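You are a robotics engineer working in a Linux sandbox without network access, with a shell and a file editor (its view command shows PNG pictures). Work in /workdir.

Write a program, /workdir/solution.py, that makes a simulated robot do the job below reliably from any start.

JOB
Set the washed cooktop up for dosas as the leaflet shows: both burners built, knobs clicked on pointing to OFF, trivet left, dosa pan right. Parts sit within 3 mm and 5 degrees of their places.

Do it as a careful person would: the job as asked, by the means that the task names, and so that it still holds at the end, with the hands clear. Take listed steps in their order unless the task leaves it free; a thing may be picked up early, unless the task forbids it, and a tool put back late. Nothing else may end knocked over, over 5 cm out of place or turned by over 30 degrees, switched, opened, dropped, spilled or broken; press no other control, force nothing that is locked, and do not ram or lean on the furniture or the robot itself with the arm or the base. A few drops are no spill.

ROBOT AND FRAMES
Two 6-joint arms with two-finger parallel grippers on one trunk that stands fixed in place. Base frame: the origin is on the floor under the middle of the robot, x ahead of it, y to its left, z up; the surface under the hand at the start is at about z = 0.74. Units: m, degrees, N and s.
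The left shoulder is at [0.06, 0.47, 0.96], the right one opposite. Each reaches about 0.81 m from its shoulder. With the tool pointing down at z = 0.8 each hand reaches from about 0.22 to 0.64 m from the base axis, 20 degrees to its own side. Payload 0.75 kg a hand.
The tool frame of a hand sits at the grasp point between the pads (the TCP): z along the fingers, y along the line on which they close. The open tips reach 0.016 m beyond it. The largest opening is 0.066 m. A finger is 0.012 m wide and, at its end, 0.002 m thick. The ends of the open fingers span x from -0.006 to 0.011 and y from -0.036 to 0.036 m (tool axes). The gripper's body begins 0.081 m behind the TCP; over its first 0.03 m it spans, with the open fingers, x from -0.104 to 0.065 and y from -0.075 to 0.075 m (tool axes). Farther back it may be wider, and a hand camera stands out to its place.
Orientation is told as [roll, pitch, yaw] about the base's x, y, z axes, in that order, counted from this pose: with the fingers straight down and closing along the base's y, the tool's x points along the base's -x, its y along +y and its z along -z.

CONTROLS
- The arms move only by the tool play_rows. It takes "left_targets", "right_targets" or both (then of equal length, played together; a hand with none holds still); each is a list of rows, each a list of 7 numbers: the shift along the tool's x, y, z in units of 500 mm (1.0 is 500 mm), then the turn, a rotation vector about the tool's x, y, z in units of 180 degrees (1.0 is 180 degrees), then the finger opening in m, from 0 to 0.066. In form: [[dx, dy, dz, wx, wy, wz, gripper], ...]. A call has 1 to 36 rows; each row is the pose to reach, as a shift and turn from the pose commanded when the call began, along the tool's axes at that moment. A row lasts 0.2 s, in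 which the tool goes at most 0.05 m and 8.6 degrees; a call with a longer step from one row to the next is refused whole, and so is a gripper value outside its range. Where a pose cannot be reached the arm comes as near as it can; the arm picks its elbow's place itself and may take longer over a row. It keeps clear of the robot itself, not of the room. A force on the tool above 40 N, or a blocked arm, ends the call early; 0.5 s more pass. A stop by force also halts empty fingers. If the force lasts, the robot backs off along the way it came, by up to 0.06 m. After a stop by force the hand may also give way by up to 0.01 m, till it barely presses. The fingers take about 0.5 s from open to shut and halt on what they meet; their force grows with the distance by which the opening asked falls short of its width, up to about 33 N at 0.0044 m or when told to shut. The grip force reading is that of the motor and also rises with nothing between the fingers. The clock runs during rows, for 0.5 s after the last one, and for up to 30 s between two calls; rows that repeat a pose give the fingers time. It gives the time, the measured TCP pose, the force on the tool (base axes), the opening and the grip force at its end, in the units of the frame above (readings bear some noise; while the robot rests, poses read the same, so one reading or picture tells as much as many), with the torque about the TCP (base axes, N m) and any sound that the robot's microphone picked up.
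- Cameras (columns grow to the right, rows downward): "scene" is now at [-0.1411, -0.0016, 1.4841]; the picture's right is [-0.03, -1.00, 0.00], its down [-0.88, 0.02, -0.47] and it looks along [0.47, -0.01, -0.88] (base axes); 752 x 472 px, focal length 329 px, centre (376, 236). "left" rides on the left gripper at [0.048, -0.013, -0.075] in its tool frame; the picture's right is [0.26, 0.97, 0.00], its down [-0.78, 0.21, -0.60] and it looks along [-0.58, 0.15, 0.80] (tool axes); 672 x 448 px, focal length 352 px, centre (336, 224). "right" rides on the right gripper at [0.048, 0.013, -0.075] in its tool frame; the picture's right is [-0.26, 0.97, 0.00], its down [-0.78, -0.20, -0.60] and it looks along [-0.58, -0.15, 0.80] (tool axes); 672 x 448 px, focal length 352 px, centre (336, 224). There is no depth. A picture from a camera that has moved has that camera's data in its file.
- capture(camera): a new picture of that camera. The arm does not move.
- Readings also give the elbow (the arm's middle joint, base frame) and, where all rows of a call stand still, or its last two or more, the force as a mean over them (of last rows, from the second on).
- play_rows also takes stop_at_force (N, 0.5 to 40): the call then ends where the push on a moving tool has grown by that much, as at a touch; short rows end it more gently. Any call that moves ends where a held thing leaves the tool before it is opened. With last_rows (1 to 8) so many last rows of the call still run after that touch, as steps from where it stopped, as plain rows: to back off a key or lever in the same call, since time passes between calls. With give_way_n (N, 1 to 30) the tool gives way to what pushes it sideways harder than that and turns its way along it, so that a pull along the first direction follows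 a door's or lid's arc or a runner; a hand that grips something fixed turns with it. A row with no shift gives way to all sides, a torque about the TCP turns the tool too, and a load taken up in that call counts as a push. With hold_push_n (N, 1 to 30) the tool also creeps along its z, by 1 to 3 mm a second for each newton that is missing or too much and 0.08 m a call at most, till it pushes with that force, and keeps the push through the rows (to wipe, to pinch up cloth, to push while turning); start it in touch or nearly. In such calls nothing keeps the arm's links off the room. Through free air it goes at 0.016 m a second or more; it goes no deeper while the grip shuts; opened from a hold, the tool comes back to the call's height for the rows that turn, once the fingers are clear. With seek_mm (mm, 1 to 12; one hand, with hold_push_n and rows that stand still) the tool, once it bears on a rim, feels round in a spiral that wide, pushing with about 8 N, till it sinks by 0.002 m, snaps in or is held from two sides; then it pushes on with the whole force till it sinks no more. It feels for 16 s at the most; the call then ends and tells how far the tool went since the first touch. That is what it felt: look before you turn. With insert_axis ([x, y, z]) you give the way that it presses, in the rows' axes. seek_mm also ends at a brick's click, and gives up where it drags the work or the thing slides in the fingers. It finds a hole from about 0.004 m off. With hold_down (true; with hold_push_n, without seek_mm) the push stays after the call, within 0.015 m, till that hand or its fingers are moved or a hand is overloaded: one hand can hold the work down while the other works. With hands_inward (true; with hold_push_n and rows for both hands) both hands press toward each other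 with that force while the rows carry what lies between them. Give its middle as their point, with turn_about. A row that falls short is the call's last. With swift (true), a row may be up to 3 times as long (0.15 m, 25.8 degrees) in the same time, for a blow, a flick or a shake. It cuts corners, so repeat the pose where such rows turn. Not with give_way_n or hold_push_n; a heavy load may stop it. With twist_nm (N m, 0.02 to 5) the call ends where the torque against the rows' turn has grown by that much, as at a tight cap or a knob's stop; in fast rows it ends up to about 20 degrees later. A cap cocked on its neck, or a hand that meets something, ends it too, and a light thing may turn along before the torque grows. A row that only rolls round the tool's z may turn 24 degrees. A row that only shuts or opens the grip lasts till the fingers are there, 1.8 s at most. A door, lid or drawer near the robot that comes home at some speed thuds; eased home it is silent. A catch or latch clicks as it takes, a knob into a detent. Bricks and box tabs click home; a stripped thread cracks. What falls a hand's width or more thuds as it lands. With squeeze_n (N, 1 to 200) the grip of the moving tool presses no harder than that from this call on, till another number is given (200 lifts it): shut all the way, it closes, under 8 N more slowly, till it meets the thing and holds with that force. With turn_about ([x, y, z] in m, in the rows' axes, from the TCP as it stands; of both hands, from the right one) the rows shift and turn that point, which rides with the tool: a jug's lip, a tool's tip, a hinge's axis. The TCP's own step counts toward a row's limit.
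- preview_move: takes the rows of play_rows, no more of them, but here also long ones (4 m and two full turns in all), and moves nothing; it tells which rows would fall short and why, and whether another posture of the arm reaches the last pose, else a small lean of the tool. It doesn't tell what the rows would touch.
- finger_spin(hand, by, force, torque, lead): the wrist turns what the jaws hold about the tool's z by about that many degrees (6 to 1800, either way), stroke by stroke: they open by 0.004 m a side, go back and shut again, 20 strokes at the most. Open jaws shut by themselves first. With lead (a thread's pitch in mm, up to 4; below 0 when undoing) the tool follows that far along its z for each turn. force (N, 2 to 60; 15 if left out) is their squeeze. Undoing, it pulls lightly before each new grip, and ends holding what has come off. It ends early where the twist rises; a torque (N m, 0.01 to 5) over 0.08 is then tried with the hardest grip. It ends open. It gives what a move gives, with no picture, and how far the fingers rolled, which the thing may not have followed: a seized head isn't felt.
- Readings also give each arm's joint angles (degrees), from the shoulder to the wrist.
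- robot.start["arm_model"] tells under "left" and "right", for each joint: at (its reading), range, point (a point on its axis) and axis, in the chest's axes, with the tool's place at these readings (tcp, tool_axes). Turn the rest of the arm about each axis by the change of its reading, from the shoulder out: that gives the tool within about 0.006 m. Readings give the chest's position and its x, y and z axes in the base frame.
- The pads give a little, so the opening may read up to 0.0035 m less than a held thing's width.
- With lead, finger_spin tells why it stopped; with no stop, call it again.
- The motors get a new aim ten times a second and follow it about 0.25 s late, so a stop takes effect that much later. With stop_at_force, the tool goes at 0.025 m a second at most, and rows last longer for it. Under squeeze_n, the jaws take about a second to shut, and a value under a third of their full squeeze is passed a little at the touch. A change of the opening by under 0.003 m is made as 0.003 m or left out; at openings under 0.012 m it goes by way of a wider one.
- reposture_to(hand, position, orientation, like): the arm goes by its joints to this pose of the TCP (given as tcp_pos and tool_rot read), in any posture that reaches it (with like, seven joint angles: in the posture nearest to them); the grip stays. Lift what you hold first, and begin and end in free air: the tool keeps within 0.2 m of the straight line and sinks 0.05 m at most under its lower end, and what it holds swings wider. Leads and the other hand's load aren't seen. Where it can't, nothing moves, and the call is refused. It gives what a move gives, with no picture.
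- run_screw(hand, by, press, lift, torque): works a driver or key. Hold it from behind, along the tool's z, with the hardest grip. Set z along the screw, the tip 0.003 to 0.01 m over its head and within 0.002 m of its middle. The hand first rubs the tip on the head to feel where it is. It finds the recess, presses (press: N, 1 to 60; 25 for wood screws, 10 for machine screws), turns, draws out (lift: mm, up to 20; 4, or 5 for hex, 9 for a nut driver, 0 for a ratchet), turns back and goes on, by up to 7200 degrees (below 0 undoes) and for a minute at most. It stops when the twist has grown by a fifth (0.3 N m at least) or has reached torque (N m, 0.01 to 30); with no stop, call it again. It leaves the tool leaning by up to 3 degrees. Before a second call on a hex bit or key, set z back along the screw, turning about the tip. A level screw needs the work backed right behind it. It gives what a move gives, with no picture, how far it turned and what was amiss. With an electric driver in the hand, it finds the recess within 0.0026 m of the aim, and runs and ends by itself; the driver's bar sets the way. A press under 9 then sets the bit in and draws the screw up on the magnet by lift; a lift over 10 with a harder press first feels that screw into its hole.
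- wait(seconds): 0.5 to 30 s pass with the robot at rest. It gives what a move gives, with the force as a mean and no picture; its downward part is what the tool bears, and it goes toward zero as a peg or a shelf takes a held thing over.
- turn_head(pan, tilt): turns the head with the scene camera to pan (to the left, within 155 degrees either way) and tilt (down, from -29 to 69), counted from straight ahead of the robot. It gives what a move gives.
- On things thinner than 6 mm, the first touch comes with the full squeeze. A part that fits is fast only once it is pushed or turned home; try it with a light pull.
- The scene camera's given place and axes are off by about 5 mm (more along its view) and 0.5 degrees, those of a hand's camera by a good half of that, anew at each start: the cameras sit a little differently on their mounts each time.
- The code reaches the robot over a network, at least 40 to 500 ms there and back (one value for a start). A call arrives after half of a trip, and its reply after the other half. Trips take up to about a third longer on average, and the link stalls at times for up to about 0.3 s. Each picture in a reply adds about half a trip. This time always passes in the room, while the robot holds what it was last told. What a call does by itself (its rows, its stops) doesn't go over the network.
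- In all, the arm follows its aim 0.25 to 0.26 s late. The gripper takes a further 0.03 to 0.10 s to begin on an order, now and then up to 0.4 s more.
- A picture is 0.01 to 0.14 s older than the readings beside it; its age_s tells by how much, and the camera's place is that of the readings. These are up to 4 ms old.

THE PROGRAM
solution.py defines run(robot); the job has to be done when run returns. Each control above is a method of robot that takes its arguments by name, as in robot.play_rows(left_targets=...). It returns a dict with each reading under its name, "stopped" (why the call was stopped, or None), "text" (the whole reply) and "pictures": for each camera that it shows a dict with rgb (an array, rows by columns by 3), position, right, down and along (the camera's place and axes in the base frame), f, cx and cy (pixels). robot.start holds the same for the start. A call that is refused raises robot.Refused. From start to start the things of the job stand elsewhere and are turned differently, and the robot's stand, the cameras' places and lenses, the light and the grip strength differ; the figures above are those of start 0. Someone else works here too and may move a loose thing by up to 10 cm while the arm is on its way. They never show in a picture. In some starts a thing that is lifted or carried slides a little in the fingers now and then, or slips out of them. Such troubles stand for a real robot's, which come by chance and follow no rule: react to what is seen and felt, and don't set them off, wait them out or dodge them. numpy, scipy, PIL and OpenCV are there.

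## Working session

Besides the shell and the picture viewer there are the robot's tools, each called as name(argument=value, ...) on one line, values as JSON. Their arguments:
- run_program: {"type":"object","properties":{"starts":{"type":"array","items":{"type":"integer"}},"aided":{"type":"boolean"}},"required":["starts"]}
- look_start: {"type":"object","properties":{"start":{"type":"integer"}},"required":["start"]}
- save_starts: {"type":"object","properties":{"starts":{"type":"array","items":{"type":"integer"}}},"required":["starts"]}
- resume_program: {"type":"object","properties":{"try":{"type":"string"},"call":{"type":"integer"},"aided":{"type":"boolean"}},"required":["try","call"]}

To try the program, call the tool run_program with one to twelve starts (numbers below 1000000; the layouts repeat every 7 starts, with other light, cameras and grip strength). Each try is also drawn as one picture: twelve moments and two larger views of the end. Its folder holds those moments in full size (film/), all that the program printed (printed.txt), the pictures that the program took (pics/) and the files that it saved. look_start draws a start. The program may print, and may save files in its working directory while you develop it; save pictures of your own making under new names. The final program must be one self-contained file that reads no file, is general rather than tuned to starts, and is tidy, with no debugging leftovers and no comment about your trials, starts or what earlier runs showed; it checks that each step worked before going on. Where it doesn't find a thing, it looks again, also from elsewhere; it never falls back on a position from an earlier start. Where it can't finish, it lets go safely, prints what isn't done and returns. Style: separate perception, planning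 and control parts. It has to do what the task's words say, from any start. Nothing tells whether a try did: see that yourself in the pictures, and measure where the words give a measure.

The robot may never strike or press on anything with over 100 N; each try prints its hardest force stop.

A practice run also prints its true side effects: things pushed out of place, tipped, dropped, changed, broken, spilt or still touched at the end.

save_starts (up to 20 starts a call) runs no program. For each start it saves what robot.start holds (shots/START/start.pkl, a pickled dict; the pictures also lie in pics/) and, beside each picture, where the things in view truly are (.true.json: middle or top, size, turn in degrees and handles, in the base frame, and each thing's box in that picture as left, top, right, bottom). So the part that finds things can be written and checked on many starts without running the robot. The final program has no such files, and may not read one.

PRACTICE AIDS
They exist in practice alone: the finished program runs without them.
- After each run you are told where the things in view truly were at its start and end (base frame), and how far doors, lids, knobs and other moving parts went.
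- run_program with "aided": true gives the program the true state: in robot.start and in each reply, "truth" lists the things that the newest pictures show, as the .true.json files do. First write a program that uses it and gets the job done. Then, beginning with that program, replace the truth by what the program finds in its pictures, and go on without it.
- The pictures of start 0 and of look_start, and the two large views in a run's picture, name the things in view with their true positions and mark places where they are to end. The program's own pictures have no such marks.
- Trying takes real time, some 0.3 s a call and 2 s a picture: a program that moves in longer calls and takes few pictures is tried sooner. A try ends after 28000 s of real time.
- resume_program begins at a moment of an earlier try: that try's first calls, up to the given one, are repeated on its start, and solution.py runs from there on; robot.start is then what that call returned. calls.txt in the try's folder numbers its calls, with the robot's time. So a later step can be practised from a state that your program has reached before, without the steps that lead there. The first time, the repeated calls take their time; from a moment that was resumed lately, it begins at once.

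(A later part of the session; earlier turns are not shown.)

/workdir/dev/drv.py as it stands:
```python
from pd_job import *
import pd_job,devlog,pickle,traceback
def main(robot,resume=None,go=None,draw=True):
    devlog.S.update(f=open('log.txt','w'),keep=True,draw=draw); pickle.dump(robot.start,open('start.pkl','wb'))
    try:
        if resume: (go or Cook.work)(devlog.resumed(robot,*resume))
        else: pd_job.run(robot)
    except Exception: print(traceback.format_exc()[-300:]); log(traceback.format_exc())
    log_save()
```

```bash
cd /workdir; cat dev/pc_pan.py
```

```text
from pb_hands import *  #dev

# ======================================================================================
# Control 4: moving the pan.
# ======================================================================================

PAN_SHARES = {"left": 8.9, "right": 6.1}  # N, of its weight
PAN_PLAY = spread((6, 6, 3), (3, 2, 4))  # in the fingers
LANDING_DRIFT = np.array([2 * MM, 0, 0])  # it comes to rest this much farther away than it seems to hover


def borne_pose(holds):
    """Where the pan is by the arms that hold it: their grips fix a line in it, their turns the roll about that."""
    inner, outer = (np.array([apply(tool, FINGERTIP) for tool in tools])
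                    for tools in (holds.values(), [arm.tool for arm in holds]))
    axes = Rotation.from_matrix([(arm.tool @ inverse(hold))[:3, :3] for arm, hold in holds.items()]).mean().as_matrix()
    axes = turn(np.cross(unit(axes @ (inner[1] - inner[0])), unit(outer[1] - outer[0]))) @ axes
    return pose(outer.mean(0) - axes @ inner.mean(0), axes)


class PanHandler(Handler):
    def expect_pan(self, pan, where, shift_mm=6, turn_deg=3):
        self.world.put(pan, where, spread(shift_mm, turn_deg))

    def spot_pan(self, view, pan):
        """Its outline half fits at several poses close together, so the best of those is taken."""
        as_expected = self.world.match(view, pan).merit
        self.world.loosen(pan, PAN_PLAY)
        if self.world.match(view, pan).merit < as_expected + 0.06:
            self.world.loosen(pan, -PAN_PLAY)
        return self.world.observe(view, pan)

    def seek_pan(self, pan):
        """Looks from the head whether the standing pan has swung about the pinched ear."""
        view = self.glance()
        fit = swung(view, pan.shape, pan.pose, apply(EAR_PINCH.holding, FINGERTIP))
        log("seek", fit.merit, fit.support, self.world.match(view, pan).merit, difference(pan.pose, view.eye @ fit.pose) / U6)  #dev
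        if fit.support > 0.6 and fit.merit > self.world.match(view, pan).merit + 0.15:
            self.expect_pan(pan, view.eye @ fit.pose, 5, 3)
        log_truth(self, pan, "sought")  #dev

    def look_round(self, arm, pan):
        """Looks at the standing pan with the free hand, from where its outline shows well."""
        for tool in viewpoints(arm.hand, Relief(self.world), pan.pose[:3, 3], 0.36, 55, -150)[:20:7]:
            self.take_route(arm, tool)
            if self.spot_pan(self.get_bearings(arm), pan):
                log_truth(self, pan, "vantage")  #dev
                return
        raise Setback("the pan is not where it should stand")

    def choose_ear(self, pan, yaw):
        """Both ears look alike: counts the one that lies nearer to this yaw as the pan's x."""
        if abs(wrap(yaw_of(pan.pose) - yaw)) > 90:
            self.world.put(pan, pan.pose @ flat_pose(0, 0, 0, 180), leeway(pan.shape, (1, 1, 1), 0.5, 1))

    def drag(self, arm, pan, grip, path):
        """Leads the pan over the table by its rim. Where it is seen to lag, the hand aims farther."""
        self.approach(arm, pan, grip)
        self.reach_in(arm, pan.pose @ grip.holding)
        arm.set_opening(0, rows=4, squeeze_n=FULL_SQUEEZE)
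        log("rim gap", arm.gap / MM)  #dev
        self.check_hold(arm, grip)
        hold, goal = inverse(pan.pose) @ arm.tool, path[-1]
        path = [pan.pose, *path[1:]]
        for _ in range(3):
            arm.follow([leg_through(arm.hand, [arm.tool] + [step @ hold for step in path[1:]])], 1.5 * SLOW, free=False)
            self.check_hold(arm, grip)
            end = arm.tool @ inverse(hold)
            self.world.put(pan, laid_flat(end, pan.pose[2, 3]), leeway(pan.shape, (8, 8, 1), 0.5, 5))
            seen = self.spot(self.snap(arm), pan)
            log("wanted", goal[:3, 3] / MM, yaw_of(goal), "got", pan.pose[:3, 3] / MM, yaw_of(pan.pose), seen); log_truth(self, pan, "dragged")  #dev
            lag = (goal - pan.pose)[:3, 3] * [1, 1, 0]
            if not seen or norm(lag) < 7 * MM or not at_launch(self.world, goal):
                break
            path = sliding(end, shifted(path[-1], lag))
        arm.relax()
        self.world.loosen(pan, leeway(pan.shape, (3, 3, 0.1), 0.1, 3))
        arm.set_opening(grip.opening)
        arm.glide(backed(arm.tool, NEAR), CARRY)
        self.verify(pan)

    def fetch(self, arm, pan):
        """Drags the pan to the mouth of the lane."""
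        for _ in range(6):
            self.choose_ear(pan, LAUNCH_YAW / 2)
            log("pan at", pan.pose[:3, 3] / MM, yaw_of(pan.pose)); log_truth(self, pan, "fetch")  #dev
            if at_launch(self.world, pan.pose):
                return
            plan = plan_drag(self.world, pan)
            if plan is None:
                break
            self.drag(arm, pan, *plan)
        raise Setback("the pan can't be brought within reach of both hands")

    def lead_ear(self, arm, steps):
        for load, stage in groupby(steps, key=lambda step: step[0]):
            arm.load = load
            tools = [tool for _, tool in stage]
            arm.follow([leg_through(arm.hand, [arm.tool, *tools])], SLOW, free=False)
            log("reared", arm.gap / MM, (arm.tool - tools[-1])[:3, 3] / MM, difference(tools[-1], arm.tool)[3:] / DEG, self.link.readings[arm.name + "_contact_force"])  #dev
            self.check_pinches(arm)

    def pinch_ear(self, arm, pan, grip):
        self.approach(arm, pan, grip)
        arm.glide(pan.pose @ grip.taking[0], SLOW, free=False)
        log("at ear", difference(pan.pose @ grip.taking[0], arm.tool) / U6)  #dev
        arm.set_opening(0, rows=6, squeeze_n=FULL_SQUEEZE)
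        log("ear gap", arm.gap / MM)  #dev
        self.check_pinches(arm)

    def pinch_rim(self, arm, pan):
        """Pinches the rim of the pan that the other hand holds."""
        def stance(back):
            return backed(pan.pose @ RIM_GRIP.holding, back)

        arm.opening = OPEN
        if lean_of(pan.pose) > 30:
            self.look_round(arm, pan)
        self.take_route(arm, stance(FAR if lean_of(pan.pose) > 30 else NEAR))
        arm.opening = RIM_GRIP.opening
        arm.glide(stance(NEAR), SLOW)
        self.spot_pan(self.snap(arm), pan)
        log_truth(self, pan, "join")  #dev
        arm.glide(stance(0.025), SLOW)
        arm.settle(stance(0.025), FINGERTIP, tolerance=1.5 * MM)
        arm.glide(stance(0), SLOW, free=False)
        log("at rim", difference(stance(0), arm.tool) / U6)  #dev
        arm.set_opening(0, rows=4, squeeze_n=FULL_SQUEEZE)
        log("rim gap", arm.gap / MM)  #dev
        self.check_hold(arm, RIM_GRIP)

    def join(self, arm, pan):
        """Has the second hand pinch the standing pan, in up to three tries."""
        for tries_left in (2, 1, 0):
            try:
                return self.pinch_rim(arm, pan)
            except Setback:
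                log("SETBACK in join", why())  #dev
                self.back_off(arm)
                self.world.loosen(pan, spread(5, 3))
                if not tries_left:
                    raise

    def stand_up(self, pan):
        """Stands the pan in the lane, with both hands on it. If that fails, it is laid down again where it was."""
        left, right = self.arms
        self.pinch_ear(right, pan, WEDGED_PINCH)
        steps = plan_rearing(self.world, pan)
        try:
            self.lead_ear(right, steps[1:])
            self.expect_pan(pan, right.tool @ inverse(EAR_PINCH.holding), 7, 5)
            self.link.capture("scene"); log_truth(self, pan, "reared"); checkpoint(self)  #dev
            self.join(left, pan)
        except Setback:
            self.miss(pan)
            if right.gap > 2 * MM:
                self.lead_ear(right, steps[nearest([tool for _, tool in steps], right.tool)::-1])
            raise

    def check_pinches(self, *arms):
        if min(arm.gap for arm in arms) < 2 * MM:
            raise Setback("the pan is not between the fingers")

    def holds_on(self, pan):
        return {arm: inverse(pan.pose) @ arm.tool for arm in self.arms}

    def take_weight(self, pan, *shares):
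        holds = self.holds_on(pan)
        for share in shares:
            for arm in self.arms:
                arm.load = share * PAN_SHARES[arm.name]
            follow({arm: [np.array([arm.joints] * 2)] for arm in self.arms}, CREEP, free=False)
        self.expect_pan(pan, borne_pose(holds), 1, 0.7)
        log_truth(self, pan, "weight")  #dev

    def bearing_leg(self, arm, tools):
        """A stretched arm under load reads a large force when its elbow works against its shoulder, and the
        shoulder is too weak to lift. So it makes a short move up with the elbow, and down with the shoulder."""
        leg = leg_through(arm.hand, [arm.tool, *with_elbow_bent(arm.hand, tools)])
        if leg is not None and leg[0, ELBOW] < STRETCHED and np.ptp(leg[:, ELBOW]) < 7:
            sparing_elbow = with_joint_at_rest(arm.hand, leg, ELBOW)
            sinks = sparing_elbow[-1, SHOULDER] > leg[0, SHOULDER]
            return sparing_elbow if sinks else with_joint_at_rest(arm.hand, leg, SHOULDER)
        return leg

    def bear(self, pan, path, pace, free=True):
        """Moves the pan through these poses with both hands; after a stop it goes on from where it is."""
        holds, turned = self.holds_on(pan), norm(difference(pan.pose, path[-1])[3:]) / DEG
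        for tries_left in range(4, -1, -1):
            try:
                follow({arm: [self.bearing_leg(arm, [step @ hold for step in path])] for arm, hold in holds.items()},
                       pace, free=free)
                break
            except Setback:
                if not tries_left:
                    raise
                path = path[nearest(path, borne_pose(holds)):]
            finally:
                self.expect_pan(pan, borne_pose(holds), 1 + turned / 40, (1.5 + turned / 25, 0.7, 0.7))
                self.check_pinches(*self.arms)
        for arm, hold in holds.items(): log("  borne", arm.name, arm.gap / MM, (apply(arm.tool, FINGERTIP) - apply(path[-1] @ hold, FINGERTIP)) / MM, difference(path[-1] @ hold, arm.tool)[3:] / DEG, self.link.readings[arm.name + "_contact_force"], arm.joints.round(), arm.bias)  #dev
        self.watch(pan)

    def watch(self, pan):
        """Looks at the pan in the hands, through the left camera and from the head."""
        log_truth(self, pan, "by hands")  #dev
        self.spot_pan(self.snap(self.arms[0]), pan)
        log_truth(self, pan, "by left")  #dev
        if lean_of(pan.pose) < 30:
            self.world.observe(self.glance(), pan)
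            log_truth(self, pan, "by scene")  #dev

    def set_down(self, pan, goal):
        """Brings the pan true just over its goal and lowers it, until it is seen to sit there; then lets go."""
        def miss(height):
            found = difference(shifted(goal, height * UP), pan.pose)
            log("miss", height / MM, found / U6)  #dev
            return found

        goal = shifted(goal, -LANDING_DRIFT)
        for _ in range(3):
            for _ in range(5):
                self.bear(pan, [shifted(goal, 6 * MM * UP)], CREEP)
                off = miss(6 * MM)
                if norm(off[:2]) < 1.2 * MM and abs(off[2]) < 3 * MM and norm(off[3:]) < 1.5 * DEG:
                    break
            for depth in (1.5 * MM, 3 * MM, 4 * MM):
                self.bear(pan, [shifted(goal, -depth * UP)], CREEP, free=False)
                if miss(0)[2] < 1.5 * MM and lean_of(pan.pose) < 1:
                    break
            if norm(miss(0)[:2]) < 1.6 * MM:
                break
        for arm in self.arms:
            arm.bias = np.zeros(6)
        self.take_weight(pan, 0.5, 0)
        self.link.capture("scene"); log_truth(self, pan, "rest")  #dev
        for arm, grip in zip(self.arms, (RIM_GRIP, EAR_PINCH)):
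            arm.opening = grip.opening
        play({arm: [arm.aim] * 3 for arm in self.arms})
        self.world.put(pan, laid_flat(pan.pose, goal[2, 3]), leeway(pan.shape, (3, 3, 0.6), 0.6, 3))
        for arm in self.arms:
            arm.glide(backed(arm.tool, NEAR), SLOW)

    def lower(self, pan):
        """Lowers the pan onto whatever is under it, as far as the hands still have it."""
        holds = {arm: hold for arm, hold in self.holds_on(pan).items() if arm.opening == 0 and arm.gap > 2 * MM}
        drop = Relief(self.world, [pan]).above(apply(pan.pose, pan.shape.skin), 0).min()
        log("lower", drop / MM)  #dev
        with suppress(Setback):
            if holds and drop > 0:
                path = [shifted(pan.pose, -height * UP) for height in stepped(0, drop, 5)]
                follow({arm: [leg_through(arm.hand, [arm.tool] + [step @ hold for step in path])]
                        for arm, hold in holds.items()}, SLOW, free=False)

    def regrip(self, pan, stand, ear_hold):
        """Stands the pan down where it was lifted from, and takes its rim anew."""
        left, right = self.arms
        self.check_pinches(right)
        self.lower(pan)
        right.load, right.bias = -3.0, np.zeros(6)
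        self.back_off(left)
        left.glide(backed(left.tool, NEAR), SLOW)
        right.glide(stand @ ear_hold, SLOW, free=False)
        self.expect_pan(pan, right.tool @ inverse(ear_hold), 7, 5)
        self.seek_pan(pan)
        self.join(left, pan)

    def lift(self, pan, goal):
        """Lifts the standing pan out of the lane, and sees on the way that its rim doesn't slide in the fingers."""
        left, right = self.arms
        for tries_left in (3, 2, 1, 0):
            stand, holds, path = pan.pose, self.holds_on(pan), plan_lift(pan, goal)
            try:
                self.take_weight(pan, 0.35, 0.7, 1)
                for stage in (path[:3], path[3:]):
                    self.bear(pan, stage, 0.7 * SLOW)
                    self.seek_pan(pan)
                    log("slides", [norm(apply(self.holds_on(pan)[arm] - holds[arm], FINGERTIP)[:2]) / MM for arm in self.arms])  #dev
                    if norm(apply(self.holds_on(pan)[left] - holds[left], FINGERTIP)[:2]) > 15 * MM:
                        raise Setback("the pan slides in the fingers")
                return
            except Setback:
                log("SETBACK in lift", why())  #dev
                if not tries_left:
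                    raise
                self.regrip(pan, stand, holds[right])

    @contextmanager
    def both_hands_on(self, pan):
        """If anything fails meanwhile, the pan is let down, so that the hands bear no load when they open."""
        try:
            yield
        except Setback:
            self.lower(pan)
            for arm in self.arms:
                with suppress(Setback):
                    arm.relax()
            self.miss(pan)
            raise

    def move_pan(self, pan, goal):
        self.fetch(self.arms[1], pan)
        checkpoint(self)  #dev
        self.stand_up(pan)
        checkpoint(self)  #dev
        with self.both_hands_on(pan):
            self.lift(pan, goal)
            self.bear(pan, plan_carry(pan, goal), 0.7 * SLOW)
            checkpoint(self)  #dev
            self.set_down(pan, goal)

    def adjust_pan(self, pan, goal):
        """Takes the pan up from its support again, to correct it by what it was seen to be off from above."""
        left, right = self.arms
        self.choose_ear(pan, yaw_of(goal))
        correction = goal @ inverse(pan.pose)
        self.pinch_ear(right, pan, EAR_PINCH)
        self.pinch_rim(left, pan)
        self.world.loosen(pan, leeway(pan.shape, (2, 2, 0.5), 0.5, 1))
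        self.watch(pan)
        goal = laid_flat(correction @ pan.pose, goal[2, 3])
        with self.both_hands_on(pan):
            self.take_weight(pan, 0.5, 1)
            self.bear(pan, [shifted(pan.pose, 8 * MM * UP)], CREEP)
            self.set_down(pan, goal)
```

```bash
cd /workdir; cat dev/pa_looks.py; cat dev/x_pan.py
```

```text
from p9_arm import *  #dev

# ======================================================================================
# Control 2: looking.
# ======================================================================================


class Crew:
    """Both arms and the cameras, working on one picture of the world."""
    HEAD_TILT = 52
    # Poses over the cooktop for calibrating a hand: x, y toward its own side, z, tilt, spin.
    CALIBRATION = ((-0.13, 0.165, 0.10, 5, -100), (-0.13, 0.165, 0.10, 5, -15), (-0.15, 0.0, 0.12, 25, 0),
                   (-0.13, 0.165, 0.10, 5, 75), (-0.12, 0.02, 0.13, 32, 155), (-0.02, 0.135, 0.13, 35, 155))
    SURVEY = ((0.3, 0), (0.3, -0.24), (0.3, 0.24), (0.32, -0.48), (0.32, 0.48), (0.63, 0.42), (0.63, -0.42),
              (0.25, 0.1), (0.25, -0.1), (0.55, 0.1), (0.55, -0.2), (0.45, -0.62), (0.45, 0.6))

    def __init__(self, robot, shapes):
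        self.link = Link(robot)
        self.world = World(robot.start, shapes)
        self.arms = [Arm(self.link, hand) for hand in self.world.hands.values()]
        self.seated, self.clicked, self.last_seen = set(), set(), {}

    def arm_of(self, hand):
        return next(arm for arm in self.arms if arm.hand is hand)

    def rest_pose(self, arm):
        return pose((0.28, 0.52 * arm.hand.side, 1.08), tool_facing(0, 0, 0))

    def travel(self, arm, target, carried=None, without=(), pace=FAST):
        for other in self.arms:
            if other is not arm:
                self.park(other)
        self.take_route(arm, target, carried, without, pace)

    def take_route(self, arm, target, carried=None, without=(), pace=FAST):
        legs = route(arm.hand, Relief(self.world, without), arm.tool, target, carried)
        if legs is None:
            raise Setback("there is no clear way")
        arm.follow(legs, pace)

    def park(self, arm):
        if norm(arm.tool[:3, 3] - self.rest_pose(arm)[:3, 3]) > 0.06:
            self.take_route(arm, self.rest_pose(arm))

    def snap(self, arm):
        return self.world.view(self.link.capture(arm.name), arm.hand, arm.gap)

    def glance(self):
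        """A view from the head, with the cooktop taken in."""
        view = self.world.view(self.link.capture("scene"), self.world.head)
        self.world.observe(view, self.world.cooktop)
        return view

    def overview(self):
        for arm in self.arms:
            self.park(arm)
        return self.world.view(self.link.capture("scene"), self.world.head)

    def find_cooktop(self):
        for arm in self.arms:
            arm.reposture(self.rest_pose(arm))
        for tilt in (self.HEAD_TILT, self.HEAD_TILT - 8, self.HEAD_TILT + 8):
            self.link.call("turn_head", pan=0, tilt=tilt)
            discover_cooktop(self.world, self.world.view(self.link.capture("scene"), self.world.head))
            if self.world.cooktop.pose is not None:
                return
        raise Setback("the cooktop is not in sight")

    def calibrate(self, arm):
        """Finds the camera's seat and the joints' offsets from several looks at the cooktop."""
        hand, pictures = arm.hand, []
        for x, y, z, tilt, spin in self.CALIBRATION:
            point = apply(self.world.cooktop.pose, (x, y * hand.side, z))
            tool = pose(point, tool_facing(heading_to(hand, point), tilt, spin * hand.side))
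            if joint_margin(hand.joints_for(tool)) > 0:
                self.travel(arm, tool)
                pictures.append(self.link.capture(arm.name))
        if len(pictures) < 3 or not hand.find_mount(pictures, arm.gap):
            raise Setback("a hand camera can't be calibrated")
        world = self.world
        pictures.sort(key=lambda picture: -world.match(world.view(picture, hand, arm.gap), world.cooktop).merit)
        fits = [world.observe(world.view(picture, hand, arm.gap), world.cooktop, 1.3) for picture in pictures]
        log("calibrated", arm.name, hand.errors[:8], self.world.cooktop.pose[:3, 3] / MM)  #dev
        if sum(fit is not None for fit in fits) < 3:
            raise Setback("an arm can't be calibrated")

    def get_bearings(self, arm):
        """A new view, with the cooktop and the burners' cups taken in."""
        view = self.snap(arm)
        self.world.observe(view, self.world.cooktop)
        for part in self.seated:
            if type(part.shape) in (Cup, Crown) and self.world.share_in_sight(view, part) > 0.5:
                self.world.observe(view, part)
        return view

    def inspect(self, point, distance=0.32, elevation=80, heading=None):
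        """A view of a point through the hand camera that gets there best."""
        relief = Relief(self.world)
        arms = sorted(self.arms, key=lambda arm: norm(arm.hand.linkage.shoulder - point))
        for arm, farther in product(arms, (0, 0.05, 0.1)):
            for tool in viewpoints(arm.hand, relief, point, distance + farther, elevation, heading)[:3]:
                if route(arm.hand, relief, arm.tool, tool) is not None:
                    arm.opening = OPEN
                    self.travel(arm, tool)
                    return self.get_bearings(arm)
        raise Setback("a place can't be looked at")

    def spot(self, view, part):
        """Finds a part where it is expected, or close by."""
        if self.world.observe(view, part):
            return True
        wider = slack(part.pose, (6, 2, 5), (1.5, 7, 1.5)) if part.holder else leeway(part.shape, (9, 9, 1), 1, 7)
        self.world.loosen(part, wider)
        if self.world.observe(view, part, strictness=1.1):
            log("WIDER", part.shape.name, 0); log_truth(self, part, "wider")  #dev
            return True
        self.world.loosen(part, -wider)
        return False

    def verify(self, part):
        """Looks down on a part that has been let go. If it isn't there, it may have come to rest askew."""
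        top = apply(part.pose, part.shape.height * UP)
        views = []
        for distance, elevation in ((0.14 + part.shape.radius, 90), (0.3, 70)):
            views.append(self.inspect(top, distance, elevation))
            if self.world.observe(views[-1], part):
                return views[-1]
        self.world.loosen(part, leeway(part.shape, (10, 10, 0), 1, 10) + part.shape.askew)
        if not all([self.world.observe(view, part) for view in views]):
            self.miss(part, fallen=True)
            raise Setback(f"the {part.shape.name} is not where it was put")
        return views[0]

    def review(self, view):
        """Follows the loose parts that lie in plain sight; those that aren't there count as missing."""
        for part in self.world.parts:
            if part.pose is not None and part.holder is None and part not in self.seated:
                if self.world.share_in_sight(view, part) > 0.7 and not self.spot(view, part):
                    self.miss(part)

    def miss(self, part, fallen=False):
        log("MISSING", part.shape.name, part.pose[:3, 3] / MM)  #dev
        self.last_seen[part], part.pose, part.holder = part.pose[:3, 3], None, None
        part.fallen |= fallen

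    def survey(self, parts):
        """Looks for those of the parts that are missing: where they were last seen, from the head, and then
        all over the table."""
        world = self.world

        def missing():
            return [part for part in parts if part.pose is None]

        for part, heading in product(missing(), (None, 90, -90)):
            if part.pose is None and part in self.last_seen:
                floor = world.table_height + Cooktop.ABOVE_TABLE * over_cooktop(world, self.last_seen[part])
                point = np.r_[self.last_seen[part][:2], floor]
                with suppress(Setback):
                    discover(world, self.inspect(point, elevation=65 if heading else 80, heading=heading), point)
        if missing():
            discover(world, self.overview())
        for x, y in self.SURVEY:
            if missing():
                with suppress(Setback):
                    view = self.inspect(np.array([x, y, world.table_height]))
                    self.review(view)
                    discover(world, view)
        for part in missing():
            part.fallen = True
from drv import *
import devlog, p8b_pan
def pan_truth(c):
    c.link.call('capture',camera='scene'); t=[t for t in devlog.S['truth'] if 'dosa' in t['name']][0]; return np.array(t['centre'])*1000,t['tilt'],t['yaw']
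def sync(c,loaded=True):
    c.link.call('wait',seconds=.5)
    for a in c.arms:
        a.load=PAN_SHARES[a.name]*loaded
        a.aim=a.hand.linkage.tool(a.joints+a.lead(a.joints,np.zeros(6))); a.reposture(a.aim)
    return c.places[-1],c.places[-1].part
def carry_on(c):
    place,pan=sync(c); left,right=c.arms; goal=c.aim_for(place)
    c.expect_pan(pan,borne_pose({left:RIM_GRIP.holding,right:EAR_PINCH.holding}),7,5)
    for _ in range(2): c.seek_pan(pan); c.watch(pan)
    print('top',pan_truth(c),left.joints.round())
    c.bear(pan,plan_carry(pan,goal),0.7*SLOW); print('carried',pan_truth(c),left.joints.round())
    c.set_down(pan,goal); print('down',pan_truth(c))
def bend(least):
  def go(c):
    p8b_pan.LEAST_BEND=least
    place=c.places[-1]; pan=place.part; left,right=c.arms; goal=c.aim_for(place)
    c.lift(pan,goal); print('top',pan_truth(c),left.joints.round())
    c.bear(pan,plan_carry(pan,goal),0.7*SLOW); print('carried',pan_truth(c),left.joints.round())
    c.set_down(pan,goal); print('down',pan_truth(c))
  return go
def release(new):
  def go(c):
    place,pan=sync(c); left,right=c.arms; goal=c.aim_for(place)
    c.expect_pan(pan,shifted(goal,.010*UP),2,1); c.watch(pan); print('held',pan_truth(c),left.joints.round())
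    if new:
        try:
            with c.both_hands_on(pan): raise Setback('test')
        except Setback: pass
    print('let down',pan_truth(c))
    for a in c.arms: c.back_off(a); print(a.name,'off',pan_truth(c))
  return go
def lost(c):
    place,pan=sync(c,False)
    for a in c.arms: a.opening=OPEN; a.bias=np.zeros(6)
    pan.pose=c.aim_for(place); c.miss(pan)
    print('lies',pan_truth(c)); c.TRIES=5
    try: c.work()
    finally: c.clear_hands(); print('end',pan_truth(c))
```

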